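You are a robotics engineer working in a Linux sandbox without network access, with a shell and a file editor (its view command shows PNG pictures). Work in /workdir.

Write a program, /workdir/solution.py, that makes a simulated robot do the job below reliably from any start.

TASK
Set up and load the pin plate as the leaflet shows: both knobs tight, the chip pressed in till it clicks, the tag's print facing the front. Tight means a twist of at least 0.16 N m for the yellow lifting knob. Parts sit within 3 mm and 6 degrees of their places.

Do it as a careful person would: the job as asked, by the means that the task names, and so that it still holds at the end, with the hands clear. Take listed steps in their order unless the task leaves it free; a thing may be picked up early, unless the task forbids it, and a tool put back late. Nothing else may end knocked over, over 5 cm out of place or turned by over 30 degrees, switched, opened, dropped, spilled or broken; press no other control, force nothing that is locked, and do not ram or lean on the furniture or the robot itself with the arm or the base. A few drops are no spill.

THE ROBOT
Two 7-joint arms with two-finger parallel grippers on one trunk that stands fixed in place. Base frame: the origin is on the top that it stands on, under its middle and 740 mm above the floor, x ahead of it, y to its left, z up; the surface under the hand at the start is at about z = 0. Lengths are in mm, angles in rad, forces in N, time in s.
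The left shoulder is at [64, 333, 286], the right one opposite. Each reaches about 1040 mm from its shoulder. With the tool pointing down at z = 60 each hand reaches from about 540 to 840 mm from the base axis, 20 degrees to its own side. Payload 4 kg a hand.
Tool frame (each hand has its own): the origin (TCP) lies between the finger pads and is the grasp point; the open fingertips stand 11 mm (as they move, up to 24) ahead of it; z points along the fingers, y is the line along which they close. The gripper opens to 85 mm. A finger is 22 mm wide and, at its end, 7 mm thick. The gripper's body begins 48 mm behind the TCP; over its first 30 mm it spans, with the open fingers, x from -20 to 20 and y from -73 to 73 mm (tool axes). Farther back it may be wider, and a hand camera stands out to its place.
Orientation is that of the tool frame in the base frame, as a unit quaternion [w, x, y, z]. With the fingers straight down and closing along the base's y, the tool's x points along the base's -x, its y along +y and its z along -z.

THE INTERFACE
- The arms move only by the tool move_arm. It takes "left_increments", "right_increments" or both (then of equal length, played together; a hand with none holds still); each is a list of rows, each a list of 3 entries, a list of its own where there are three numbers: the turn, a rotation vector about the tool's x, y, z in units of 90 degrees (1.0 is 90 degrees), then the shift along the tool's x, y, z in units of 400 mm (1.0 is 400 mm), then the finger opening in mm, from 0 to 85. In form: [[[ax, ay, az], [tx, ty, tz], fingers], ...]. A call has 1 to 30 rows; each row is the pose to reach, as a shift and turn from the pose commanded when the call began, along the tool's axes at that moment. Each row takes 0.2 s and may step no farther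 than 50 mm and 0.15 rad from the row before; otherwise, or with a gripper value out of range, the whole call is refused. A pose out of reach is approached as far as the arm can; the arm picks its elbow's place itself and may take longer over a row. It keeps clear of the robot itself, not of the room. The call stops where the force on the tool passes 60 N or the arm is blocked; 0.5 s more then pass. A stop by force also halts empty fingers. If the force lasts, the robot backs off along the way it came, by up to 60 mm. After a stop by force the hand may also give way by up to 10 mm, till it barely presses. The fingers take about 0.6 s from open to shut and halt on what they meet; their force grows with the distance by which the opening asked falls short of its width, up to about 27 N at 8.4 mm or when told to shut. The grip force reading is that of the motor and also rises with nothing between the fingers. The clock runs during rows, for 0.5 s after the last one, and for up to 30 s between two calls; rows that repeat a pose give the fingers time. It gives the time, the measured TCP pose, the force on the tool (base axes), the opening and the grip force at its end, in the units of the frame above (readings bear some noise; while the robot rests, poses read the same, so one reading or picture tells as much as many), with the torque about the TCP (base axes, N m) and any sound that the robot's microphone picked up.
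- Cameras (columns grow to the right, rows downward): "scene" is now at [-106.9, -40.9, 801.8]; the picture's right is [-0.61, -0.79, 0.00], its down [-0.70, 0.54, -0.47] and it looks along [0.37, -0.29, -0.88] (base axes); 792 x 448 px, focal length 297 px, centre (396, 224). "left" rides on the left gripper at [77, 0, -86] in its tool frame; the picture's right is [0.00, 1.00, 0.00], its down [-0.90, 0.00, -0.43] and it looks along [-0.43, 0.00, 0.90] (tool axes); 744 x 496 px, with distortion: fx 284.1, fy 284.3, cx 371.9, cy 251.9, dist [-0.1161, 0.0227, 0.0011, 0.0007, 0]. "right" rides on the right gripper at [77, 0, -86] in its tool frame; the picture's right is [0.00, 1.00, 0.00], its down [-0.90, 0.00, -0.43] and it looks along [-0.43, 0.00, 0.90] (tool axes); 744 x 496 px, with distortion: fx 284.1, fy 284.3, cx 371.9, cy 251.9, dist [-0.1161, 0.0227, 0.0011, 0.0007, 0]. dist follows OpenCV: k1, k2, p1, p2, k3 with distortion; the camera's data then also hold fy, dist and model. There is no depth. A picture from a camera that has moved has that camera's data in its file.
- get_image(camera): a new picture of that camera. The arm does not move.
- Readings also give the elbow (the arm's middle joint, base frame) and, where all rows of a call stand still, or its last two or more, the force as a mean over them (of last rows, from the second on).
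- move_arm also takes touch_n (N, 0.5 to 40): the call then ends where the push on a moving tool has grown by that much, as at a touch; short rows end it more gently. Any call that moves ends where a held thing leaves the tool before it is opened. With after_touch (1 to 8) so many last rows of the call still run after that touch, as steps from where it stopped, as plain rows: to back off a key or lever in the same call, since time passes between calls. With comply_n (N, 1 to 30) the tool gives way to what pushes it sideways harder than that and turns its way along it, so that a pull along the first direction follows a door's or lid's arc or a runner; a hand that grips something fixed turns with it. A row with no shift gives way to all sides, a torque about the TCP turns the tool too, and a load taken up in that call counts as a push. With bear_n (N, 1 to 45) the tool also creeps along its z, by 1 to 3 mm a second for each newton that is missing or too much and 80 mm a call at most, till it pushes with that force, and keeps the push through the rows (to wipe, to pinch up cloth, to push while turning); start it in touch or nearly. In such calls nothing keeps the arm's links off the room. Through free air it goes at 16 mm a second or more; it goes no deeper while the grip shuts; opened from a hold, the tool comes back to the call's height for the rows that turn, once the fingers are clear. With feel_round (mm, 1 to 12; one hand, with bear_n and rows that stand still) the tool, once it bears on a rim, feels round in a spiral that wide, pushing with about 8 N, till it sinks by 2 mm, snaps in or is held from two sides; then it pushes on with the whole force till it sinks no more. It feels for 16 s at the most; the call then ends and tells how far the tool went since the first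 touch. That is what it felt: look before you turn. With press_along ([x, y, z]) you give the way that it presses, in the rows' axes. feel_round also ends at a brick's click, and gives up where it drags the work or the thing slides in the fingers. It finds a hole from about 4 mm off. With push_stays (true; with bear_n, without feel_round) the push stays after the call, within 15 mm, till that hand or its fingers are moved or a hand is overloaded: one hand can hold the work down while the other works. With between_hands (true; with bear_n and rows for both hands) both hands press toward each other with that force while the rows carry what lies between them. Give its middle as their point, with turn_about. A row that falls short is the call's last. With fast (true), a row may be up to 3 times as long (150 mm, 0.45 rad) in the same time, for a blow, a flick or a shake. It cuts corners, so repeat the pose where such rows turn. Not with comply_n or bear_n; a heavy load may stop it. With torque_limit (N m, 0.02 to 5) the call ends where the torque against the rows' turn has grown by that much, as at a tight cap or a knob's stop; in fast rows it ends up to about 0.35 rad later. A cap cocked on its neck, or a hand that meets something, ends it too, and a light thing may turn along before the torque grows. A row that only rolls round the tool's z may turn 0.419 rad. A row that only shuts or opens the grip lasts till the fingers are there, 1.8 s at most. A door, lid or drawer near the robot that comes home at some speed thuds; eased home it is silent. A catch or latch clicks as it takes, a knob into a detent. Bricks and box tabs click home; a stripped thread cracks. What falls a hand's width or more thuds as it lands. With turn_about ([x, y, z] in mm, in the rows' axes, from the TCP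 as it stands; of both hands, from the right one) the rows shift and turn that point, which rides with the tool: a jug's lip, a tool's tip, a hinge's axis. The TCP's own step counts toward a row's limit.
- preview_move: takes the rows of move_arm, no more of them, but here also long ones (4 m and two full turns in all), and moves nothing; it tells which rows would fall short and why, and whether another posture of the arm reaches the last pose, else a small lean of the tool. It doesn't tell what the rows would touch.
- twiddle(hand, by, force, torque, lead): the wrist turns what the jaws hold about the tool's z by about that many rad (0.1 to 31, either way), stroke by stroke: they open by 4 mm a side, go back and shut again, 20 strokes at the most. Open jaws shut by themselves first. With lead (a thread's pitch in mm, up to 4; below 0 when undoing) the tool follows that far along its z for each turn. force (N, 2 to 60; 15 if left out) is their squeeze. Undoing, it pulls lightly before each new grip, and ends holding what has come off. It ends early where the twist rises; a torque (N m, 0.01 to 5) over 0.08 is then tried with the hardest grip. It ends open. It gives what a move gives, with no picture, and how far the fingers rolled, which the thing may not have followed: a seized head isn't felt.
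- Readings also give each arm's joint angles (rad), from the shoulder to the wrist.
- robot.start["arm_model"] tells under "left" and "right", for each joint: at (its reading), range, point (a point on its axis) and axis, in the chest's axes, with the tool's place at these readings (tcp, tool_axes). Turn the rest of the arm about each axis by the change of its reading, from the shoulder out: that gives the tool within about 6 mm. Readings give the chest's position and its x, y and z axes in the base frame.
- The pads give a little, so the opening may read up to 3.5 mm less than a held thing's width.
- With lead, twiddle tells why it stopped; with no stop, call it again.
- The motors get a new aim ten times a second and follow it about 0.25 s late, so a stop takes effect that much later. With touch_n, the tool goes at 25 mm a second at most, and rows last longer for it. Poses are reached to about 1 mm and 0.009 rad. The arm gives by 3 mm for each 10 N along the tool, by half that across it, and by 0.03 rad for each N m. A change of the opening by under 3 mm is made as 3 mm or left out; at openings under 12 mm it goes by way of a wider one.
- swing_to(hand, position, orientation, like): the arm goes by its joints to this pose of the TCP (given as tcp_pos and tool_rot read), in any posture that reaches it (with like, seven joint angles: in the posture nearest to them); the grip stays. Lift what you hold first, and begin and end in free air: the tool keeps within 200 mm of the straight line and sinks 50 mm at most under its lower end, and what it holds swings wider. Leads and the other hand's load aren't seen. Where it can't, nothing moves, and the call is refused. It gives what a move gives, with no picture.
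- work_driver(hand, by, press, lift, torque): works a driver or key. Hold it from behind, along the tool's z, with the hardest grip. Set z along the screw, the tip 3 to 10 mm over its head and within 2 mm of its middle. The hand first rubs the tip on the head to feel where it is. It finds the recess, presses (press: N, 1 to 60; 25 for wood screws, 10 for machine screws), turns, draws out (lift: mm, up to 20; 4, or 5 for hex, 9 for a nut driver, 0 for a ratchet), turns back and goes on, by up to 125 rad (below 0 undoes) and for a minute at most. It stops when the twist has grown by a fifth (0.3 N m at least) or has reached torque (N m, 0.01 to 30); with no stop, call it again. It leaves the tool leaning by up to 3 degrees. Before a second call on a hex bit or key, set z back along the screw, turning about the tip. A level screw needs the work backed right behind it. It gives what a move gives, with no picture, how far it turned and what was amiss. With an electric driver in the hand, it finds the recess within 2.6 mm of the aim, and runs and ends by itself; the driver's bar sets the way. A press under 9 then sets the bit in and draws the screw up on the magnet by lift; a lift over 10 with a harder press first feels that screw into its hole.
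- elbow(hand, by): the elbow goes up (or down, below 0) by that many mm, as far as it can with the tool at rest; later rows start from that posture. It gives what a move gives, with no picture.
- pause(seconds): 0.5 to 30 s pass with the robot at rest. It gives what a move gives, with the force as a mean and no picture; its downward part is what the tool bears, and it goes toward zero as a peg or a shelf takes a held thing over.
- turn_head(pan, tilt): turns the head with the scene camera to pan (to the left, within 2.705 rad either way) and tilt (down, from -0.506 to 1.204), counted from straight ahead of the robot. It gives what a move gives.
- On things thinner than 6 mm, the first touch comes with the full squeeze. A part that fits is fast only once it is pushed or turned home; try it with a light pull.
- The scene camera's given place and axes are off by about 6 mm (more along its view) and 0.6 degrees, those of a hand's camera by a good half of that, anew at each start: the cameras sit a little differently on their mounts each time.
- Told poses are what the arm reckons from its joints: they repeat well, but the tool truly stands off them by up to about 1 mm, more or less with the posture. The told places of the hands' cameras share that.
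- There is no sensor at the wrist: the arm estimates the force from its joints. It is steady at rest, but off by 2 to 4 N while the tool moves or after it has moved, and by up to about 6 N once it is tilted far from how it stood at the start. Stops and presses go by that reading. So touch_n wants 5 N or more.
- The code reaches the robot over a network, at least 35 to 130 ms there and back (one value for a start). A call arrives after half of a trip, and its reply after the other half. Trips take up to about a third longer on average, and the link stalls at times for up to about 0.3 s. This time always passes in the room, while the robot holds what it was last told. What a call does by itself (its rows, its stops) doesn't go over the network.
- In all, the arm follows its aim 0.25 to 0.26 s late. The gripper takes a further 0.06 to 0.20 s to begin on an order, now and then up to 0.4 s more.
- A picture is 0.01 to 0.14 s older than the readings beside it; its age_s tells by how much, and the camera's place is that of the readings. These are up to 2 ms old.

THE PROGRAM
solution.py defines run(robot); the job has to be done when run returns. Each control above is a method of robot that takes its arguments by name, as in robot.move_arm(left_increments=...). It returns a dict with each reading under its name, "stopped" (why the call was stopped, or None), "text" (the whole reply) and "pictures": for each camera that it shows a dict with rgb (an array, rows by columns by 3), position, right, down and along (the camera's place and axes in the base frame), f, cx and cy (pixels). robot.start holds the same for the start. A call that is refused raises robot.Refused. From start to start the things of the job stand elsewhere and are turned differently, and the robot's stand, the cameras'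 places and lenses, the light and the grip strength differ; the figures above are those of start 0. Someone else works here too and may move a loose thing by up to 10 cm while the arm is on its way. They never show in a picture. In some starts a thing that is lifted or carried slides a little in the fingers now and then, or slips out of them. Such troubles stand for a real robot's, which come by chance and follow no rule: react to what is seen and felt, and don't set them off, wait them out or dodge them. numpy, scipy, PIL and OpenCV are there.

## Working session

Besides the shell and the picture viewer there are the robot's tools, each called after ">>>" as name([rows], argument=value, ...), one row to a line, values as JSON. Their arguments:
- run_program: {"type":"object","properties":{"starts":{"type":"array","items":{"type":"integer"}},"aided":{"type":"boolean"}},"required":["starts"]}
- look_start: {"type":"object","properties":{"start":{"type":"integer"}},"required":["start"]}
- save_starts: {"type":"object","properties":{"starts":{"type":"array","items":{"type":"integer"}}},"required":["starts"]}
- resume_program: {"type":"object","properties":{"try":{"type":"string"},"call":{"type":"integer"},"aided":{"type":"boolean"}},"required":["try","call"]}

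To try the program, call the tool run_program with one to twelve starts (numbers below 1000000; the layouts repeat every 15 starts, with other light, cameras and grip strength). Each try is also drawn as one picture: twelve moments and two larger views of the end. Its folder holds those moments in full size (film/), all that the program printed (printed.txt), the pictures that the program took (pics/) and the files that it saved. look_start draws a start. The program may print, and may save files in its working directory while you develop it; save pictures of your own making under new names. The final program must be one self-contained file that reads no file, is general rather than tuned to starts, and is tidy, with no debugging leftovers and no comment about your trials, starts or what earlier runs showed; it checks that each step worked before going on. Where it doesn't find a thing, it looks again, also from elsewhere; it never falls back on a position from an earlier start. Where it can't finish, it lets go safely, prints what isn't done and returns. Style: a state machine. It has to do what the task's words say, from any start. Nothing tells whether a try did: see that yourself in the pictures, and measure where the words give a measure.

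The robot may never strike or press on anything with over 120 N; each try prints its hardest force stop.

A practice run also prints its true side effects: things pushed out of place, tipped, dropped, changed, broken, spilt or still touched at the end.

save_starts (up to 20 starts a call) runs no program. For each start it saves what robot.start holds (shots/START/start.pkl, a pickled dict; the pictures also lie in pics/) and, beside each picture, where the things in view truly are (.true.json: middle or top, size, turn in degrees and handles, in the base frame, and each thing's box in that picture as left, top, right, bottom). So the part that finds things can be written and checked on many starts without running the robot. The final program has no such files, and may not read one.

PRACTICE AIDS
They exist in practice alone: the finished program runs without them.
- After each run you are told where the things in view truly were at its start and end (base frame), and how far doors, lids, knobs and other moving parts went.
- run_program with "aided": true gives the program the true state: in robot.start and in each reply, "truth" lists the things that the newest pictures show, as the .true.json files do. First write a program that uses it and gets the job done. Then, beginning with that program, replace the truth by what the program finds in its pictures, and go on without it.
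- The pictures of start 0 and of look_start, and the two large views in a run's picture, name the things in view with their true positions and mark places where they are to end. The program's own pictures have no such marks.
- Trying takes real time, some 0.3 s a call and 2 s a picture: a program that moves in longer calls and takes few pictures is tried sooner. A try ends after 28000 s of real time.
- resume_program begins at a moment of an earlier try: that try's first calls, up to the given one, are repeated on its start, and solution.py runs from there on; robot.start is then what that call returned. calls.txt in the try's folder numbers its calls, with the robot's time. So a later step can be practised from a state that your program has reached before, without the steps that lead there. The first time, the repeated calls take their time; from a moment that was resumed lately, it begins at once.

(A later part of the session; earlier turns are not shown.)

```bash
cd /workdir; for s in 45 47 56 59 120 38 41 52; do echo "== $s"; grep -E "^(FETCH|PRINT|DROP|DRAG|  TRUE)" runs/043_start$s/log.txt | grep -v "Not done" | cut -c1-200; grep -c "leant" runs/043_start$s/log.txt; done
```

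```text
== 45
  TRUE blue data chip [106.0, -133.0, 10.0] tilt 180 yaw -167.0 found 1.0 [0. 0. 1.]
FETCH tag [ 171.2 -649.9   26.8]->[ 133.2 -511.9   30.8] right c1.8 open15 pick(l-11 h-90) place(l-11 h-90) foot[ 8. -0. 41.]
DROP 1 ('tag', 'swing') at [ 151.3 -569.7  126.3]
PRINT carry: the jaws do not hold the tag as they should
  TRUE green order tag [119.0, -592.0, 2.0] tilt 90 yaw -2.0 found 0.9 [ 0.03  1.   -0.  ]
  TRUE blue data chip [106.0, -133.0, 10.0] tilt 180 yaw -167.0 found 0.9 [0. 0. 1.]
FETCH tag [ 119.6 -591.9    1.3]L->[ 356.  -434.     1.3] RELAY lying right c3.5 open56 pick(l-22 h-92) place(l-22 h90) foot[14. -0. 18.]
FETCH tag [ 357.  -433.3    1.3]L->[ 133.2 -511.9   30.8] right c3.2 open62 pick(l45 h91) place(l-45 h0) foot[20. -0. 50.]
DROP 2 ('tag', 'swing') at [ 241.2 -433.1  126.2]
PRINT carry: the jaws do not hold the tag as they should
  TRUE green order tag [223.0, -430.0, 22.0] tilt 90 yaw 53.0 found 1.0 [ 0.79 -0.61  0.  ]
  TRUE blue data chip [106.0, -133.0, 10.0] tilt 180 yaw -167.0 found 0.9 [0. 0. 1.]
  TRUE leaflet [-144.0, -371.0, 133.0] tilt 0 yaw 96.0 MISSED 299.4 [0. 0. 1.]
FETCH tag [ 223.7 -430.1   21.3]L->[ 171.2 -649.9   26.8] RELAY right c3.6 open62 pick(l56 h142) place(l-34 h-180) foot[10. -0. 50.]
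  TRUE blue data chip [106.0, -133.0, 10.0] tilt 180 yaw -167.0 found 1.0 [0. 0. 1.]
  TRUE leaflet [-144.0, -371.0, 133.0] tilt 0 yaw 96.0 MISSED 299.5 [0. 0. 1.]
FETCH tag [ 171.2 -649.9   26.8]->[ 133.2 -511.9   30.8] right c2.8 open15 pick(l-34 h-90) place(l-34 h-90) foot[19. -0. 38.]
  TRUE blue data chip [106.0, -133.0, 10.0] tilt 180 yaw -167.0 found 0.9 [0. 0. 1.]
0
== 47
  TRUE nest pin [207.0, -594.0, 6.0] tilt 90 yaw 5.0 found 2.0 [-0.09  1.    0.  ]
FETCH pin [ 207.9 -592.3    6.3]L->[ 122.  -594.    21.3] RELAY left c4.6 open24 pick(l45 h-85) place(l-45 h75) foot[14. -0. 43.]
FETCH tag [ 170.8 -649.    27.3]->[ 132.7 -511.    31.3] right c1.8 open15 pick(l-11 h-90) place(l-11 h-90) foot[ 8. -0. 41.]
DROP 1 ('tag', 'swing') at [ 152.5 -563.2  126.4]
PRINT carry: the jaws do not hold the tag as they should
FETCH tag [ 159.1 -576.1   24.3]->[ 132.7 -511.    31.3] right c2.9 open15 pick(l-34 h-89) place(l-34 h-90) foot[19. -0. 38.]
DROP 2 ('tag', 'swing') at [ 125.3 -493.6  125.4]
PRINT carry: the jaws do not hold the tag as they should
  TRUE green order tag [156.0, -570.0, 12.0] tilt 116 yaw 0.0 found 1.6 [ 0.   -0.89 -0.45]
FETCH tag [ 157.3 -569.2   12.3]L->[224.    6.    1.8] RELAY lying right c3.6 open62 pick(l-15 h-90) place(l11 h0) foot[-18.  -0.  13.]
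FETCH tag [225.    6.9   1.8]L->[ 170.8 -649.    27.3] RELAY right c4.3 open62 pick(l56 h180) place(l-34 h-180) foot[10. -0. 50.]
  TRUE leaflet [-119.0, -478.0, 133.0] tilt 0 yaw 94.0 MISSED 291.1 [0. 0. 1.]
FETCH tag [ 170.8 -649.    27.3]->[ 132.7 -511.    31.3] right c2.9 open15 pick(l11 h90) place(l11 h90) foot[-8. -0. 41.]
0
== 56
FETCH tag [ 169.3 -650.5   26.7]->[ 131.4 -512.5   30.7] right c1.8 open15 pick(l-11 h-90) place(l-11 h-90) foot[ 8. -0. 41.]
DROP 1 ('tag', 'swing') at [ 123.7 -496.6  125.9]
PRINT carry: the jaws do not hold the tag as they should
  TRUE green order tag [156.0, -465.0, 22.0] tilt 90 yaw -174.0 found 1.6 [ 0.11 -0.99  0.  ]
FETCH tag [ 155.3 -466.2   21.2]L->[ 169.3 -650.5   26.7] RELAY right c3.5 open62 pick(l-34 h-84) place(l56 h-0) foot[-26.  -0.  44.]
  TRUE green order tag [169.0, -650.0, 27.0] tilt 180 yaw -90.0 found 0.7 [-0. -0. -1.]
FETCH tag [ 169.3 -650.5   26.7]U->[ 104.  -604.     1.2] RELAY lying right c4.9 open62 pick(l-45 h-0) place(l45 h180) foot[-14.  -0.   9.]
FETCH tag [ 104.1 -604.4    1.2]L->[ 169.3 -650.5   26.7] RELAY right c6.3 open62 pick(l34 h-0) place(l-56 h-0) foot[26. -0. 44.]
FETCH tag [ 169.3 -650.5   26.7]->[ 131.4 -512.5   30.7] right c2.8 open15 pick(l-34 h-90) place(l-34 h-90) foot[19. -0. 38.]
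DROP 2 ('tag', 'swing') at [ 146.9 -565.1  125.4]
PRINT carry: the jaws do not hold the tag as they should
  TRUE green order tag [152.0, -629.0, 25.0] tilt 90 yaw 179.0 found 1.7 [-0.  1. -0.]
  TRUE leaflet [-127.0, -350.0, 133.0] tilt 0 yaw 95.0 MISSED 226.1 [0. 0. 1.]
FETCH tag [ 151.6 -630.    23.7]L->[ 354.  -364.     1.2] RELAY lying right c4.1 open60 pick(l-34 h-180) place(l56 h90) foot[ -7. -24.  17.]
FETCH tag [ 353.4 -366.2    1.2]L->[ 169.3 -650.5   26.7] RELAY right c3.3 open62 pick(l34 h-180) place(l-56 h180) foot[26. -0. 44.]
FETCH tag [ 169.3 -650.5   26.7]->[ 131.4 -512.5   30.7] right c2.9 open15 pick(l11 h90) place(l11 h90) foot[-8. -0. 41.]
0
== 59
FETCH tag [ 169.9 -649.2   26.6]->[ 131.8 -511.3   30.6] right c1.8 open15 pick(l-11 h-90) place(l-11 h-90) foot[ 8. -0. 41.]
DROP 1 ('tag', 'swing') at [ 150.2 -584.4  126.4]
PRINT carry: the jaws do not hold the tag as they should
FETCH tag [ 155.7 -581.1   23.6]->[ 131.8 -511.3   30.6] right c2.7 open15 pick(l11 h90) place(l11 h90) foot[-8. -0. 41.]
DROP 2 ('tag', 'swing') at [ 126.7 -512.3  125.4]
PRINT carry: the jaws do not hold the tag as they should
FETCH tag [ 138.4 -540.9   43.6]->[ 131.8 -511.3   30.6] right c3.7 open15 pick(l-34 h-91) place(l-34 h-90) foot[19. -0. 38.]
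0
== 120
  TRUE blue data chip [106.0, -133.0, 10.0] tilt 180 yaw -167.0 found 1.2 [0. 0. 1.]
  TRUE leaflet [-145.0, -371.0, 133.0] tilt 0 yaw 96.0 MISSED 299.2 [0. 0. 1.]
FETCH tag [ 169.  -650.2   26.7]->[ 131.1 -512.1   30.7] right c1.8 open15 pick(l-11 h-90) place(l-11 h-90) foot[ 8. -0. 41.]
DROP 1 ('tag', 'lift') at [ 168.9 -649.7   65.4]
  TRUE blue data chip [106.0, -133.0, 10.0] tilt 180 yaw -167.0 found 1.2 [0. 0. 1.]
0
== 38
  TRUE leaflet [-138.0, -437.0, 133.0] tilt 0 yaw 83.0 MISSED 218.5 [0. 0. 1.]
FETCH tag [ 170.2 -749.7   26.7]->[ 132.2 -611.7   30.7] right c0.9 open15 pick(l0 h-90) place(l0 h-90) foot[ 0. -0. 40.]
DROP 1 ('tag', 'lift') at [ 169.8 -749.1   82.6]
PRINT lift: the jaws do not hold the tag as they should
  TRUE leaflet [-138.0, -437.0, 133.0] tilt 0 yaw 83.0 MISSED 218.6 [0. 0. 1.]
FETCH tag [ 170.2 -749.7   26.7]->[ 132.2 -611.7   30.7] right c2.1 open15 pick(l-22 h-90) place(l-22 h-90) foot[14. -0. 40.]
DROP 2 ('tag', 'swing') at [ 142.5 -665.9  126.1]
PRINT carry: the jaws do not hold the tag as they should
  TRUE leaflet [-138.0, -437.0, 133.0] tilt 0 yaw 83.0 MISSED 218.2 [0. 0. 1.]
FETCH tag [ 142.6 -681.9   23.5]->[178.  -62.    1.2] RELAY lying right c3.4 open62 pick(l29 h-176) place(l-45 h-0) foot[-20.  -0.  43.]
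FETCH tag [178.9 -61.4   1.2]L->[ 132.2 -611.7   30.7] right c3.1 open62 pick(l-34 h0) place(l56 h-180) foot[-26.  -0.  44.]
0
== 41
FETCH tag [ 170.2 -648.6   26.9]->[ 132.1 -510.7   30.9] right c1.8 open15 pick(l-11 h-90) place(l-11 h-90) foot[ 8. -0. 41.]
DROP 1 ('tag', 'swing') at [ 131.  -513.2  127.1]
PRINT carry: the jaws do not hold the tag as they should
FETCH tag [ 139.  -538.1   43.9]->[ 132.1 -510.7   30.9] right c1.8 open15 pick(l-34 h-90) place(l-34 h-90) foot[19. -0. 38.]
DROP 2 ('tag', 'swing') at [ 117.6 -493.3  132.9]
PRINT carry: the jaws do not hold the tag as they should
FETCH tag [ 126.2 -503.9   43.9]->[ 132.1 -510.7   30.9] right c2.5 open15 pick(l34 h90) place(l34 h90) foot[-19.  -0.  38.]
0
== 52
  TRUE nest pin [297.0, -197.0, 6.0] tilt 90 yaw 177.0 found 2.3 [-0.05 -1.    0.  ]
FETCH pin [ 298.1 -199.     5.7]L->[ 124.  -594.     5.7] RELAY lying right c3.5 open24 pick(l-11 h87) place(l-11 h0) foot[22. -0. 17.]
FETCH pin [ 125.2 -595.4    5.7]L->[ 287.1 -149.1   24.7] RELAY right c4.8 open24 pick(l34 h-0) place(l-56 h-0) foot[20. -0. 39.]
FETCH tag [ 170.  -650.8   26.7]->[ 132.3 -512.7   30.7] right c2.4 open15 pick(l-11 h-90) place(l-11 h-90) foot[ 8. -0. 41.]
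DROP 1 ('tag', 'swing') at [ 136.2 -530.5  126.9]
PRINT carry: the jaws do not hold the tag as they should
  TRUE green order tag [144.0, -648.0, 25.0] tilt 90 yaw -178.0 found 1.6 [0. 0. 1.]
FETCH tag [ 144.3 -648.9   23.7]->[ 132.3 -512.7   30.7] right c2.6 open15 pick(l22 h92) place(l22 h90) foot[-14.  -0.  40.]
DROP 2 ('tag', 'lift') at [ 149.5 -649.   108.5]
PRINT lift: the jaws do not hold the tag as they should
  TRUE green order tag [150.0, -648.0, 25.0] tilt 90 yaw -6.0 found 1.4 [0. 0. 1.]
FETCH tag [ 150.1 -647.3   23.7]->[ 132.3 -512.7   30.7] right c3.1 open15 pick(l45 h85) place(l45 h90) foot[-23.  -0.  36.]
PRINT seat: the tag does not go in
PRINT seat: the tag does not go in
PRINT seat: the tag does not go in
PRINT seat: the tag does not go in
PRINT seat: the tag does not go in
  TRUE green order tag [160.0, -642.0, 41.0] tilt 90 yaw -90.0 found 1.5 [-0.02 -1.    0.  ]
  TRUE leaflet [-129.0, -497.0, 133.0] tilt 0 yaw 95.0 MISSED 246.6 [0. 0. 1.]
FETCH tag [ 160.7 -641.5   39.7]L->[228.    6.    1.2] RELAY lying right c5.8 open60 pick(l-45 h179) place(l45 h-90) foot[-13.  24.  17.]
FETCH tag [228.8   7.3   1.2]L->[ 170.  -650.8   26.7] RELAY right c4.8 open62 pick(l56 h180) place(l-34 h180) foot[10. -0. 50.]
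PRINT carry: the right arm did not arrive: stopped (right hand): the held thing left the tool; the commanded pose is now the measured one
0
```

```bash
cd /workdir; awk '/^DROP 2/{f=1} f' runs/043_start52/log.txt | grep -v picture | cut -c1-260 | head -170
```

```text
DROP 2 ('tag', 'lift') at [ 149.5 -649.   108.5]
    130 t302 move_ r 1  pos [ 149.8 -648.9  125.5] F [-1.   0.7  0. ] T [-0.21 -0.08  0.05] op 0.0 gf 28.1 q   
PRINT lift: the jaws do not hold the tag as they should
RECOVER
    131 t303 move_ r 2  pos [ 149.7 -648.9  125.3] F [-1.   0.6  0.3] T [-0.22 -0.09  0.05] op 0.0 gf 27.7 q   
    132 t304 move_ r 2  pos [ 149.7 -648.8  125.2] F [-1.   0.8  0.3] T [-0.23 -0.08  0.05] op 7.9 gf 0.1 q   
SURVEY
    133 t306 move_ r 2  pos [ 149.7 -648.9  125.2] F [-1.2  0.8  0.2] T [-0.24 -0.1   0.05] op 85.1 gf 0.1 q   
    134 t320 swing r   pos [ 179.3 -701.   316.5] F [-1.4 -0.2  0.5] T [-0.08 -0.15  0.07] op 85.1 gf 0.0 q [-1.16  0.22  0.05  1.58  0.07  1.38 -1.95]  
    136 t325 swing r   pos [  68.6 -519.8  293.9] F [-0.7  2.3  1.1] T [-0.43 -0.04  0.08] op 85.1 gf 0.0 q [-1.46 -0.27  0.05  2.12  0.02  1.29 -0.62]  
    138 t329 swing r   pos [ 330.4 -412.6  222.9] F [-2.1  0.8  0.1] T [-0.13 -0.26  0.11] op 85.1 gf 0.1 q [-0.45  0.06 -0.15  2.1   0.01  0.99 -0.3 ]  
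    140 t332 swing r   pos [ 289.8 -245.2  281.8] F [-1.2  1.7  0.3] T [-0.3  -0.14  0.13] op 85.1 gf 0.1 q [ 0.18  0.02 -0.12  1.94 -0.03  1.35 -0.21]  
    142 t334 swing r   pos [ 266.8 -377.4  167.5] F [-1.  -0.8  0.5] T [-0.01 -0.14  0.13] op 85.1 gf 0.1 q [-0.38  0.07  0.07  2.34 -0.19  0.85 -0.79]  
    144 t337 swing r   pos [ 204.  -570.1  319.4] F [-0.6  1.  -0.6] T [-0.2   0.02  0.05] op 85.1 gf 0.1 q [-1.   -0.06  0.04  1.88  0.    1.32 -0.14]  
    146 t341 swing r   pos [ 190.4 -681.2  123.6] F [-1.7  0.1 -0.9] T [-0.14 -0.03  0.08] op 85.1 gf 0.1 q [-1.23  0.41 -0.01  2.01  0.    0.72  1.16]  
    148 t347 swing r   pos [  74.2 -617.9  144.4] F [-0.8  1.1  1. ] T [-0.18 -0.05  0.12] op 85.1 gf 0.1 q [-1.54  0.21 -0.01  2.24 -0.    0.69  2.77]  
    150 t360 swing r   pos [ 126.6 -580.9  130.5] F [-1.3  1.5  0.1] T [-0.29 -0.12  0.24] op 85.1 gf 0.1 q [-1.24  0.19  0.09  2.35 -0.02  0.61 -1.49]  
    152 t363 swing r   pos [ 164.8 -653.1  124.3] F [-0.8  1.2 -0.9] T [-0.26  0.03 -0.03] op 85.1 gf 0.0 q [-1.23  0.35  0.04  2.12 -0.02  0.67 -0.52]  
    154 t366 swing r   pos [ 133.4 -693.9  333.8] F [-3.4  0.6 -0.4] T [-0.11 -0.39  0.01] op 85.1 gf 0.0 q [-1.29  0.14  0.1   1.62 -0.01  1.38 -0.35]  
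    155 t367 move_ l 2  pos [405.4 413.3 333.7] F [-0.4 -1.4  0.4] T [ 0.31 -0.08  0.11] op 85.1 gf 0.0 q   
    156 t372 swing l   pos [239.6 -35.  290. ] F [-0.3  0.7  1.3] T [ 0.04 -0.09  0.09] op 85.1 gf 0.1 q [ 0.51  0.35 -0.74  1.59  0.15  1.28  1.45]  
    158 t374 swing l   pos [ 251.3 -217.6  192.5] F [-1.5 -0.4  1.7] T [ 0.15 -0.27  0.04] op 85.1 gf 0.1 q [ 0.84  0.77 -0.41  1.22 -0.07  1.17  1.51]  
    160 t381 swing l   pos [302.6 -44.1 293.9] F [-1.  -0.4  0.3] T [ 0.04 -0.21  0.01] op 85.1 gf 0.1 q [ 1.    0.29 -0.01  1.57  0.04  1.21 -0.41]  
  sighting chip [ 266.85 -263.02   22.25] score 0.27 [-0.95  1.06 -1.89] 
  plate Plate(origin=array([ 200.57, -390.88,   -0.25]), yaw=np.float64(-0.0021941262752874892)) {'right': array([ 1.36,  2.38,  3.21, -0.01, -0.  ,  0.01]), 'left': array([ 0.21, -0.06, -2.13,  0.  , -0.  ,  0.  ])} (array([ -37.06, -489.48,   -0.25]), np.flo
  parts [('pin', [214, -669, 25], 1), ('pin', [214, -633, 25], 1), ('pin', [250, -669, 25], 1), ('pin', [250, -633, 25], 1), ('pin', [286, -669, 25], 1), ('pin', [286, -633, 25], 1), ('pin', [215, -149, 25], 1), ('pin', [215, -113, 25], 1), ('pin', [251, -149,
  done [0, 0, 0, 0, 0, 0, 0, 0, 0, 0, 0, 0, 0, 0, 0, 0, 0, 0, 0, 0] cpu 8.0
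  TRUE green order tag [150.0, -648.0, 25.0] tilt 90 yaw -6.0 found 1.4 [0. 0. 1.]
CHOOSE
FETCH tag [ 150.1 -647.3   23.7]->[ 132.3 -512.7   30.7] right c3.1 open15 pick(l45 h85) place(l45 h90) foot[-23.  -0.  36.]
    162 t400 swing l   pos [405.4 413.3 333.7] F [ 0.6 -1.4  0.8] T [0.3  0.1  0.13] op 85.1 gf 0.2 q [-1.24  0.4  -1.41  1.62  0.39  1.46  2.76]  
    163 t401 move_ r 2  pos [ 133.6 -694.2  334.1] F [-2.4  0.4 -0.3] T [-0.05 -0.18  0.02] op 14.9 gf 0.1 q   
    164 t411 swing r   pos [ 149.3 -656.3  124.8] F [-0.2 -0.3  0.7] T [-0.1  -0.03  0.07] op 14.9 gf 0.1 q [-1.66  0.91 -0.39  1.45  0.04  1.58  2.76]  
  sighted [ 152.32 -654.55   23.75] moved [ 2.26 -7.21  0.  ] score 0.69 []
    166 t412 move_ r 2  pos [ 152.6 -663.6   77.8] F [-1.5  1.7  1.6] T [-0.39 -0.08  0.02] op 14.9 gf 0.2 q   
  sighted [ 152.85 -656.8    23.75] moved [ 0.53 -2.24  0.  ] score 0.69 []
    168 t413 move_ r 1  pos [ 152.6 -665.9   77.7] F [-1.1 -0.1 -0.5] T [0.02 0.07 0.03] op 14.9 gf 0.1 q   
    169 t415 move_ r 10 {'touch_n': 10} pos [ 152.7 -665.6   41.1] F [0.8 1.  0.2] T [-0.21  0.19  0.31] op 14.9 gf 0.0 q [-1.6   1.07 -0.35  1.41  0.1   1.47  2.81]  
    170 t416 move_ r 2  pos [ 152.6 -665.7   41.4] F [-1.   1.7  0.5] T [-0.19 -0.01  0.02] op 3.3 gf 30.4 q   
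LIFT
    171 t418 move_ r 3  pos [ 152.5 -665.7   57.6] F [-2.7  0.5  1.3] T [-0.29 -0.28 -0.28] op 3.3 gf 29.6 q   
    172 t419 move_ r 3  pos [ 152.4 -666.4  125.4] F [-0.8  1.7  0.6] T [-0.32 -0.01 -0.05] op 3.3 gf 29.7 q   
CARRY
    173 t421 swing r   pos [ 132.3 -521.9  125.2] F [-2.  -0.1  1.2] T [-0.15 -0.2  -0.02] op 3.3 gf 29.7 q [-1.69  0.72 -0.43  1.94  0.05  1.29  2.79]  
SEAT
  bias [-0.37  0.11 -0.19] at [ 132.3  -512.73   30.75]
    175 t422 move_ r 1  pos [ 132.1 -521.2  124.8] F [-1.5  0.5  1.3] T [-0.26 -0.15  0.02] op 3.3 gf 30.4 q   
    176 t426 move_ r 22 {'touch_n': 8.0} pos [ 131.9 -522.    61.4] F [-1.3  1.6  2.5] T [-0.24 -0.14  0.04] op 3.3 gf 30.0 q [-1.67  0.87 -0.39  1.95  0.1   1.14  2.78] stopped in row 19 (right hand): the force on the tool changed by as much as was asked; the
    177 t427 move_ r 2  pos [ 131.8 -522.3   63.9] F [-2.5  2.1  0.7] T [-0.37 -0.14 -0.21] op 3.3 gf 30.4 q   
    178 t428 move_ r 2  pos [ 128.8 -521.9   64.5] F [-1.6  1.2  0.4] T [-0.22 -0.1  -0.11] op 3.3 gf 30.1 q   
    179 t429 move_ r 3  pos [ 134.9 -522.4   63.8] F [0.2 2.5 2.4] T [-0.58  0.13  0.22] op 3.3 gf 29.8 q   
    180 t430 move_ r 2  pos [ 132.4 -521.9   63.8] F [-0.8  2.3  2.2] T [-0.43 -0.03  0.06] op 3.3 gf 29.9 q   
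    181 t431 move_ r 2  pos [ 131.8 -522.1   61.4] F [-2.3  1.5  2.8] T [-0.47 -0.08  0.04] op 3.3 gf 29.9 q   
    182 t448 move_ r 2 {'bear_n': 12, 'feel_round': 4} pos [ 129.  -521.3   61.3] F [-0.4 -2.7  9.6] T [ 0.15 -0.17 -0.12] op 3.3 gf 30.0 q [-1.69  0.87 -0.4   1.96  0.11  1.13  2.77]  the right tool went since the first touch: [-3.0, 0.9, 0.2]
    183 t449 move_ r 2  pos [ 128.6 -519.8   61.3] F [-1.7  0.1  0.6] T [-0.08 -0.17  0.07] op 3.3 gf 30.3 q   
    184 t450 move_ r 2  pos [ 125.9 -519.8   61.2] F [-1.4  0.1  0.4] T [-0.07  0.   -0.04] op 3.3 gf 29.8 q   
    185 t451 move_ r 3  pos [ 131.4 -519.6   61.5] F [-1.4  0.6  0.9] T [-0.17 -0.03 -0.06] op 3.3 gf 30.3 q   
    186 t452 move_ r 2  pos [ 128.5 -520.4   61.4] F [-0.2  0.6  0.9] T [-0.11  0.14  0.02] op 3.3 gf 30.4 q   
    187 t453 move_ r 2  pos [ 128.7 -520.3   61.4] F [-0.2  0.5  6.9] T [-0.14  0.16  0.03] op 3.3 gf 30.3 q   
PRINT seat: the tag does not go in
RECOVER
    188 t454 move_ r 2  pos [ 128.7 -520.3   61.4] F [-0.4  0.4  6.8] T [-0.11  0.14  0.  ] op 3.3 gf 30.5 q   
    189 t456 move_ r 7  pos [ 128.6 -520.1  124.4] F [-0.6  1.   0.9] T [-0.2   0.11 -0.05] op 3.3 gf 29.9 q   
CARRY
    190 t457 swing r   pos [ 132.1 -522.1  125. ] F [-3.4  1.4  1.1] T [-0.32 -0.25 -0.27] op 3.3 gf 30.4 q [-1.71  0.73 -0.45  1.94  0.07  1.29  2.77]  
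SEAT
  bias [-0.37  0.31 -0.27] at [ 132.3  -512.73   30.75]
    192 t458 move_ r 1  pos [ 132.  -522.2  124.7] F [-3.3  1.5  1.4] T [-0.36 -0.24 -0.27] op 3.3 gf 30.4 q   
    193 t462 move_ r 22 {'touch_n': 8.0} pos [ 131.6 -521.3   61.4] F [-0.9  0.3  1. ] T [-0.09  0.14  0.11] op 3.3 gf 30.3 q [-1.68  0.87 -0.4   1.96  0.11  1.14  2.77] stopped in row 19 (right hand): the force on the tool changed by as much as was asked; the
    194 t463 move_ r 2  pos [ 131.7 -521.6   63.8] F [-0.8  1.7 -1.2] T [-0.1   0.01  0.08] op 3.3 gf 30.0 q   
    195 t464 move_ r 2  pos [ 128.8 -521.2   63.8] F [-0.7  0.9 -0.3] T [-0.13 -0.05  0.09] op 3.3 gf 29.9 q   
    196 t465 move_ r 4  pos [ 134.9 -521.    63.5] F [-1.3 -0.2  1.5] T [-0.22  0.01 -0.05] op 3.3 gf 30.2 q   
    197 t466 move_ r 2  pos [ 131.6 -521.6   64.1] F [-1.5  1.1 -0.3] T [-0.17 -0.09 -0.1 ] op 3.3 gf 30.3 q   
    198 t467 move_ r 2  pos [ 131.4 -521.5   61.4] F [-1.   1.1  2.1] T [-0.44 -0.03  0.09] op 3.3 gf 30.7 q   
    199 t484 move_ r 2 {'bear_n': 12, 'feel_round': 4} pos [ 133.2 -521.9   60.8] F [-7.2  4.9  7.6] T [0.02 0.33 0.1 ] op 3.3 gf 30.2 q [-1.68  0.88 -0.41  1.94  0.11  1.15  2.74]  the right tool went since the first touch: [1.7, 0.0, -0.2]
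    200 t485 move_ r 2  pos [ 136.  -525.9   61.2] F [-1.9  1.5  3.3] T [-0.24  0.06 -0.06] op 3.3 gf 29.7 q   
    201 t486 move_ r 2  pos [ 133.3 -525.8   61.4] F [-0.4  0.5  1.4] T [-0.11  0.16  0.11] op 3.3 gf 29.5 q   
    202 t487 move_ r 4  pos [ 139.2 -525.4   61.4] F [0.7 0.9 1.9] T [-0.31  0.16  0.25] op 3.3 gf 29.8 q   
    203 t488 move_ r 2  pos [ 136.2 -526.    61.4] F [-1.   1.4  1.7] T [-0.41  0.1   0.07] op 3.3 gf 30.4 q   
    204 t489 move_ r 2  pos [ 136.3 -526.1   61.2] F [-1.   1.1 10.1] T [-0.35  0.11  0.08] op 3.3 gf 29.7 q   
PRINT seat: the tag does not go in
RECOVER
    205 t490 move_ r 2  pos [ 136.3 -526.1   61.2] F [-1.1  1.1 10.2] T [-0.35  0.11  0.08] op 3.3 gf 29.2 q   
    206 t492 move_ r 7  pos [ 135.7 -524.7  123.9] F [-1.9  0.4  0.4] T [-0.14 -0.14 -0.14] op 3.3 gf 29.8 q   
CARRY
    207 t494 swing r   pos [ 170.2 -659.9  125. ] F [-0.8  0.   0.4] T [-0.22  0.04  0.05] op 3.3 gf 29.7 q [-1.58  0.92 -0.38  1.41  0.06  1.61  2.77]  
SEAT
  bias [-0.32 -0.1  -0.15] at [ 170.   -650.81   26.75]
    209 t495 move_ r 1  pos [ 170.1 -659.9  125. ] F [-0.9  0.   0.5] T [-0.21  0.04  0.04] op 3.3 gf 30.2 q   
    210 t500 move_ r 23 {'touch_n': 8.0} pos [ 170.2 -659.5   57.2] F [0.4 2.1 0.9] T [-0.15  0.09  0.13] op 3.3 gf 30.4 q [-1.57  1.04 -0.36  1.42  0.09  1.48  2.78] stopped in row 20 (right hand): the force on the tool changed by as much as was asked; the co
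    211 t501 move_ r 2  pos [ 170.1 -659.8   60.2] F [-0.3  1.8  1.6] T [-0.33  0.1   0.11] op 3.3 gf 29.8 q   
    212 t502 move_ r 2  pos [ 167.1 -659.3   60.1] F [-1.6  0.5  0.8] T [-0.16 -0.05 -0.06] op 3.3 gf 30.3 q   
    213 t503 move_ r 3  pos [ 173.1 -659.5   60.2] F [-2.4  1.2 -0.1] T [-0.24 -0.14 -0.08] op 3.3 gf 30.2 q   
    214 t504 move_ r 2  pos [ 170.3 -659.8   60.2] F [-1.2  1.2  0.8] T [-0.33 -0.11  0.01] op 3.3 gf 30.5 q   
    215 t505 move_ r 2  pos [ 170.5 -659.8   57.5] F [-0.6 -0.3  0.4] T [ 0.01 -0.01  0.12] op 3.3 gf 29.5 q   
    216 t514 move_ r 2 {'bear_n': 12, 'feel_round': 4} pos [ 162.1 -658.3   57.4] F [-2.9 -0.6  8.2] T [-0.26 -0.06 -0.08] op 3.3 gf 30.0 q [-1.59  1.03 -0.36  1.43  0.09  1.48  2.79]  the right tool went since the first touch: [-8.4, 1.7, 0.1]
    217 t515 move_ r 2  pos [ 162.8 -657.1   57.1] F [-2.7  0.4  3.3] T [-0.3  -0.21 -0.15] op 3.3 gf 29.8 q   
    218 t516 move_ r 2  pos [ 159.8 -656.3   57.4] F [-2.1  0.8  1.2] T [-0.34 -0.21 -0.12] op 3.3 gf 29.8 q   
    219 t517 move_ r 3  pos [ 166.1 -656.5   57.3] F [-1.   1.6  2.5] T [-0.46  0.06  0.06] op 3.3 gf 30.1 q   
    220 t518 move_ r 2  pos [ 162.7 -656.6   57.2] F [-0.7  1.7  1.2] T [-0.3  -0.04  0.06] op 3.3 gf 29.7 q   
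    221 t519 move_ r 2  pos [ 162.7 -656.7   57. ] F [-1.3  2.4  8.1] T [-0.28 -0.04  0.03] op 3.3 gf 30.3 q   
PRINT seat: the tag does not go in
RECOVER
    222 t520 move_ r 2  pos [ 162.7 -656.8   57. ] F [-1.   2.5  8.2] T [-0.3  -0.03  0.05] op 3.3 gf 29.9 q   
    223 t522 move_ r 7  pos [ 162.3 -656.2  124.1] F [-1.   1.1 -0.4] T [-0.08  0.01 -0.1 ] op 3.3 gf 29.8 q   
CARRY
    224 t523 swing r   pos [ 169.6 -659.8  124.7] F [-2.7 -0.3  0.6] T [-0.24 -0.08 -0.18] op 3.3 gf 29.8 q [-1.57  0.92 -0.36  1.41  0.05  1.61  2.78]  
SEAT
  bias [-0.39 -0.03 -0.38] at [ 170.   -650.81   26.75]
    226 t524 move_ r 1  pos [ 169.8 -659.7  124.8] F [-2.6 -0.2  0.7] T [-0.25 -0.06 -0.17] op 3.3 gf 30.0 q   
    227 t528 move_ r 23 {'touch_n': 8.0} pos [ 169.8 -659.6   57.1] F [-2.4  1.3  2.6] T [-0.15 -0.21 -0.12] op 3.3 gf 30.8 q [-1.56  1.04 -0.35  1.42  0.08  1.49  2.79] stopped in row 20 (right hand): the force on the tool changed by as much as was asked; the
    228 t529 move_ r 2  pos [ 169.8 -659.8   59.6] F [-0.9  1.3  0.1] T [-0.2   0.    0.07] op 3.3 gf 29.7 q   
    229 t530 move_ r 2  pos [ 167.2 -659.7   59.6] F [-0.7  1.  -1. ] T [-0.01  0.07  0.1 ] op 3.3 gf 30.0 q   
    230 t531 move_ r 3  pos [ 172.9 -660.    59.5] F [-0.6  0.8 -0.2] T [-0.16  0.05  0.13] op 3.3 gf 30.7 q   
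    231 t532 move_ r 2  pos [ 169.8 -659.4   59.5] F [-1.3  1.4  1. ] T [-0.27  0.01  0.09] op 3.3 gf 30.5 q   
    232 t533 move_ r 2  pos [ 169.9 -659.7   57.1] F [-1.5  0.9  0. ] T [-0.11  0.07  0.1 ] op 3.3 gf 30.3 q   
    233 t542 move_ r 2 {'bear_n': 12, 'feel_round': 4} pos [ 161.  -660.9   57.2] F [-2.3 -0.6  8.4] T [-0.08 -0.07 -0.13] op 3.3 gf 29.5 q [-1.59  1.04 -0.35  1.42  0.09  1.48  2.8 ]  the right tool went since the first touch: [-9.0, -1.0, 0.4]
    234 t542 move_ r 2  pos [ 160.4 -660.    57.1] F [-2.   0.2  2.2] T [-0.16 -0.16 -0.1 ] op 3.3 gf 29.9 q   
    235 t543 move_ r 2  pos [ 157.6 -659.7   57.2] F [-2.  -0.4  1.5] T [-0.07 -0.09 -0.09] op 3.3 gf 29.8 q   
    236 t545 move_ r 4  pos [ 164.  -660.1   57.2] F [-2.5  0.2  1.3] T [-0.18 -0.04 -0.09] op 3.3 gf 30.2 q   
    237 t546 move_ r 2  pos [ 160.6 -659.7   57.2] F [-1.2  0.8 -0.2] T [-0.06  0.01 -0.02] op 3.3 gf 29.9 q   
    238 t547 move_ r 2  pos [ 160.6 -659.8   57.1] F [-1.5  1.5  7. ] T [-0.05  0.04 -0.01] op 3.3 gf 30.2 q   
PRINT seat: the tag does not go in
RECOVER
    239 t548 move_ r 2  pos [ 160.6 -659.9   57.1] F [-1.5  1.3  7. ] T [-0.04  0.03 -0.02] op 3.3 gf 30.0 q   
    240 t550 move_ r 7  pos [ 160.7 -659.8  123.5] F [-1.3  0.   0.2] T [-0.07 -0.05 -0.08] op 3.3 gf 30.0 q   
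CARRY
    241 t550 swing r   pos [ 169.9 -659.9  124.5] F [-0.4  0.9  0.9] T [-0.27  0.19  0.03] op 3.3 gf 29.9 q [-1.58  0.93 -0.38  1.41  0.06  1.61  2.77]  
SEAT
  bias [-0.38 -0.05 -0.34] at [ 170.   -650.81   26.75]
    243 t551 move_ r 1  pos [ 169.9 -659.9  124.5] F [-0.5  1.   1. ] T [-0.29  0.18  0.01] op 3.3 gf 29.9 q   
    244 t556 move_ r 23 {'touch_n': 8.0} pos [ 170.2 -659.5   57. ] F [-0.2  0.   3.3] T [-0.28  0.13  0.22] op 3.3 gf 30.2 q [-1.56  1.04 -0.34  1.42  0.08  1.48  2.79] stopped in row 20 (right hand): the force on the tool changed by as much as was asked; the
    245 t557 move_ r 2  pos [ 170.2 -659.8   59.9] F [-0.7 -0.1  0.1] T [-0.02  0.08  0.11] op 3.3 gf 29.7 q   
    246 t558 move_ r 2  pos [ 166.7 -659.5   59.7] F [-0.1  0.3  1.2] T [-0.17  0.09  0.13] op 3.3 gf 29.7 q   
    247 t559 move_ r 4  pos [ 172.7 -659.4   59.9] F [-0.5 -0.3  2. ] T [-0.34  0.07  0.03] op 3.3 gf 29.4 q   
    248 t560 move_ r 2  pos [ 170.2 -659.5   59.6] F [-1.1  0.8  1.6] T [-0.37  0.01  0.01] op 3.3 gf 30.2 q   
    249 t561 move_ r 2  pos [ 170.2 -659.7   56.9] F [-1.2  2.   2.4] T [-0.44  0.    0.02] op 3.3 gf 29.3 q   
    250 t569 move_ r 2 {'bear_n': 12, 'feel_round': 4} pos [ 160.4 -661.2   57.2] F [-1.5 -1.8  9. ] T [-0.25 -0.16 -0.24] op 3.3 gf 30.1 q [-1.58  1.03 -0.34  1.43  0.09  1.48  2.8 ]  the right tool went since the first touch: [-9.8, -1.4, 0.3]
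    251 t570 move_ r 2  pos [ 159.6 -660.3   57.3] F [-1.5  0.6  1.8] T [-0.2  -0.14 -0.19] op 3.3 gf 29.7 q   
    252 t571 move_ r 2  pos [ 156.9 -660.5   57.2] F [-0.8  0.1 -0.3] T [-0.02  0.15  0.01] op 3.3 gf 29.7 q   
    253 t572 move_ r 3  pos [ 162.8 -659.8   57.3] F [-0.5  0.3  0.2] T [-0.18  0.02  0.03] op 3.3 gf 29.8 q   
    254 t573 move_ r 2  pos [ 160.3 -660.4   57.2] F [-0.7  0.5  0.5] T [-0.1   0.1   0.03] op 3.3 gf 30.4 q   
    255 t574 move_ r 2  pos [ 160.4 -660.4   57.1] F [-1.   1.2  8. ] T [-0.12  0.13  0.03] op 3.3 gf 29.9 q   
PRINT seat: the tag does not go in
RECOVER
    256 t575 move_ r 2  pos [ 160.4 -660.5   57.1] F [-0.9  1.1  7.9] T [-0.1   0.12  0.03] op 3.3 gf 30.1 q   
    257 t576 move_ r 15 {'touch_n': 8.0} pos [ 160.4 -660.6   57.2] F [-1.4  0.7  2. ] T [-0.07 -0.04 -0.03] op 3.3 gf 30.2 q [-1.59  1.03 -0.35  1.43  0.09  1.48  2.8 ] stopped in row 2 (right hand): the force on the tool changed by as much as was asked; the 
    258 t577 move_ r 2  pos [ 159.8 -659.8   57.2] F [-2.4  0.2  1.5] T [-0.15 -0.22 -0.2 ] op 10.9 gf 0.0 q   
    259 t579 move_ r 5  pos [ 160.2 -660.   105.8] F [-0.7  2.2  1.1] T [-0.32 -0.02 -0.06] op 10.9 gf 0.0 q   
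SURVEY
    260 t580 move_ r 2  pos [ 160.1 -660.   105.8] F [-0.7  2.3  1.3] T [-0.34 -0.02 -0.06] op 85.1 gf 0.1 q   
    261 t596 swing r   pos [ 194.  -668.5  301.3] F [-0.1  2.2  2. ] T [-0.33  0.01  0.09] op 85.1 gf 0.1 q [-1.08  0.18  0.07  1.68  0.07  1.33 -2.14]  
    263 t604 swing r   pos [   9.7 -440.6  275.4] F [-1.3 -0.9 -1.2] T [ 0.06 -0.11  0.07] op 85.1 gf 0.0 q [-1.93 -0.45  0.04  2.28  0.02  1.31  0.54]  
    265 t609 swing r   pos [ 275.6 -450.   237.7] F [-0.7 -1.5 -0.1] T [0.12 0.02 0.02] op 85.1 gf 0.1 q [-0.58 -0.06 -0.06  2.16 -0.    1.04  0.62]  
    267 t611 swing r   pos [ 314.  -315.8  238. ] F [-1.2  1.3 -0.2] T [-0.27 -0.16  0.02] op 85.1 gf 0.1 q [ 0.05  0.08 -0.12  2.04  0.1   1.18  0.44]  
    269 t614 swing r   pos [ 210.9 -388.8  171.4] F [-0.1 -0.2  0.2] T [0.05 0.04 0.06] op 85.1 gf 0.0 q [-0.26 -0.    0.19  2.4  -0.04  0.92 -0.16]  
    271 t616 swing r   pos [ 262.6 -645.8  308.9] F [-0.8  1.5  0. ] T [-0.3  -0.08  0.  ] op 85.1 gf 0.0 q [-1.01  0.17 -0.    1.66 -0.    1.31 -0.12]  
    273 t621 swing r   pos [ 218.2 -702.8  121.8] F [-2.5  1.2  0.2] T [-0.26 -0.25  0.07] op 85.1 gf 0.0 q [-1.18  0.47 -0.01  1.92  0.01  0.75  1.17]  
    275 t626 swing r   pos [ 107.5 -661.   143.3] F [-0.3 -0.2  0. ] T [0.04 0.09 0.11] op 85.1 gf 0.1 q [-1.45  0.3  -0.02  2.11  0.    0.73  2.6 ]  
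    277 t639 swing r   pos [ 170.5 -605.8  131. ] F [-2.   0.9 -0.6] T [-0.2  -0.19  0.05] op 85.1 gf 0.1 q [-1.16  0.26  0.04  2.24 -0.02  0.64 -1.5 ]  
    279 t641 swing r   pos [ 154.7 -739.9  119.7] F [-1.5  0.4  0. ] T [-0.13 -0.12 -0.02] op 85.1 gf 0.2 q [-1.35  0.5  -0.    1.87  0.01  0.77 -0.87]  
    281 t644 swing r   pos [ 133.2 -693.9  334.5] F [-1.9 -0.6  1.1] T [ 0.02 -0.22 -0.02] op 85.1 gf 0.0 q [-1.37  0.15  0.    1.61 -0.    1.38 -0.36]  
    282 t645 move_ l 2  pos [405.5 413.2 333.8] F [ 0.4 -1.2  0.4] T [0.28 0.02 0.13] op 85.1 gf 0.1 q   
    283 t648 swing l   pos [437.2 123.  313.9] F [-1.4  0.3  0.2] T [ 0.05 -0.19  0.07] op 85.1 gf 0.0 q [-0.16  0.47 -0.94  1.43  0.28  1.44  2.13]  
    284 t652 swing l   pos [ 230.2 -149.4  293.5] F [-1.5  0.6  0.3] T [ 0.04 -0.25  0.06] op 85.1 gf 0.0 q [ 0.9   0.55 -0.49  1.23  0.16  1.41  1.5 ]  
    286 t654 swing l   pos [ 256.4 -207.9  209.8] F [-2.1  0.  -0.1] T [-0.01 -0.4   0.06] op 85.1 gf 0.1 q [ 1.06  0.56 -0.02  1.49 -0.34  0.91  1.09]  
    288 t658 swing l   pos [226.8 -30.3 277.9] F [-1.  -1.1  1.5] T [ 0.3  -0.33  0.13] op 85.1 gf 0.1 q [ 1.18  0.18  0.06  1.76 -0.01  1.11  0.02]  
  sighting chip [ 266.85 -263.02   22.25] score 0.27 [-0.96  1.04 -1.53] 
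  plate Plate(origin=array([ 200.57, -390.88,   -0.25]), yaw=np.float64(-0.0021941262752874892)) {'right': array([ 1.36,  2.38,  3.21, -0.01, -0.  ,  0.01]), 'left': array([ 0.21, -0.06, -2.13,  0.  , -0.  ,  0.  ])} (array([ -36.97, -489.67,   -0.25]), np.flo
  parts [('pin', [214, -669, 25], 1), ('pin', [214, -633, 25], 1), ('pin', [250, -669, 25], 1), ('pin', [250, -633, 25], 1), ('pin', [286, -669, 25], 1), ('pin', [286, -633, 25], 1), ('pin', [215, -149, 25], 1), ('pin', [215, -113, 25], 1), ('pin', [251, -149,
```

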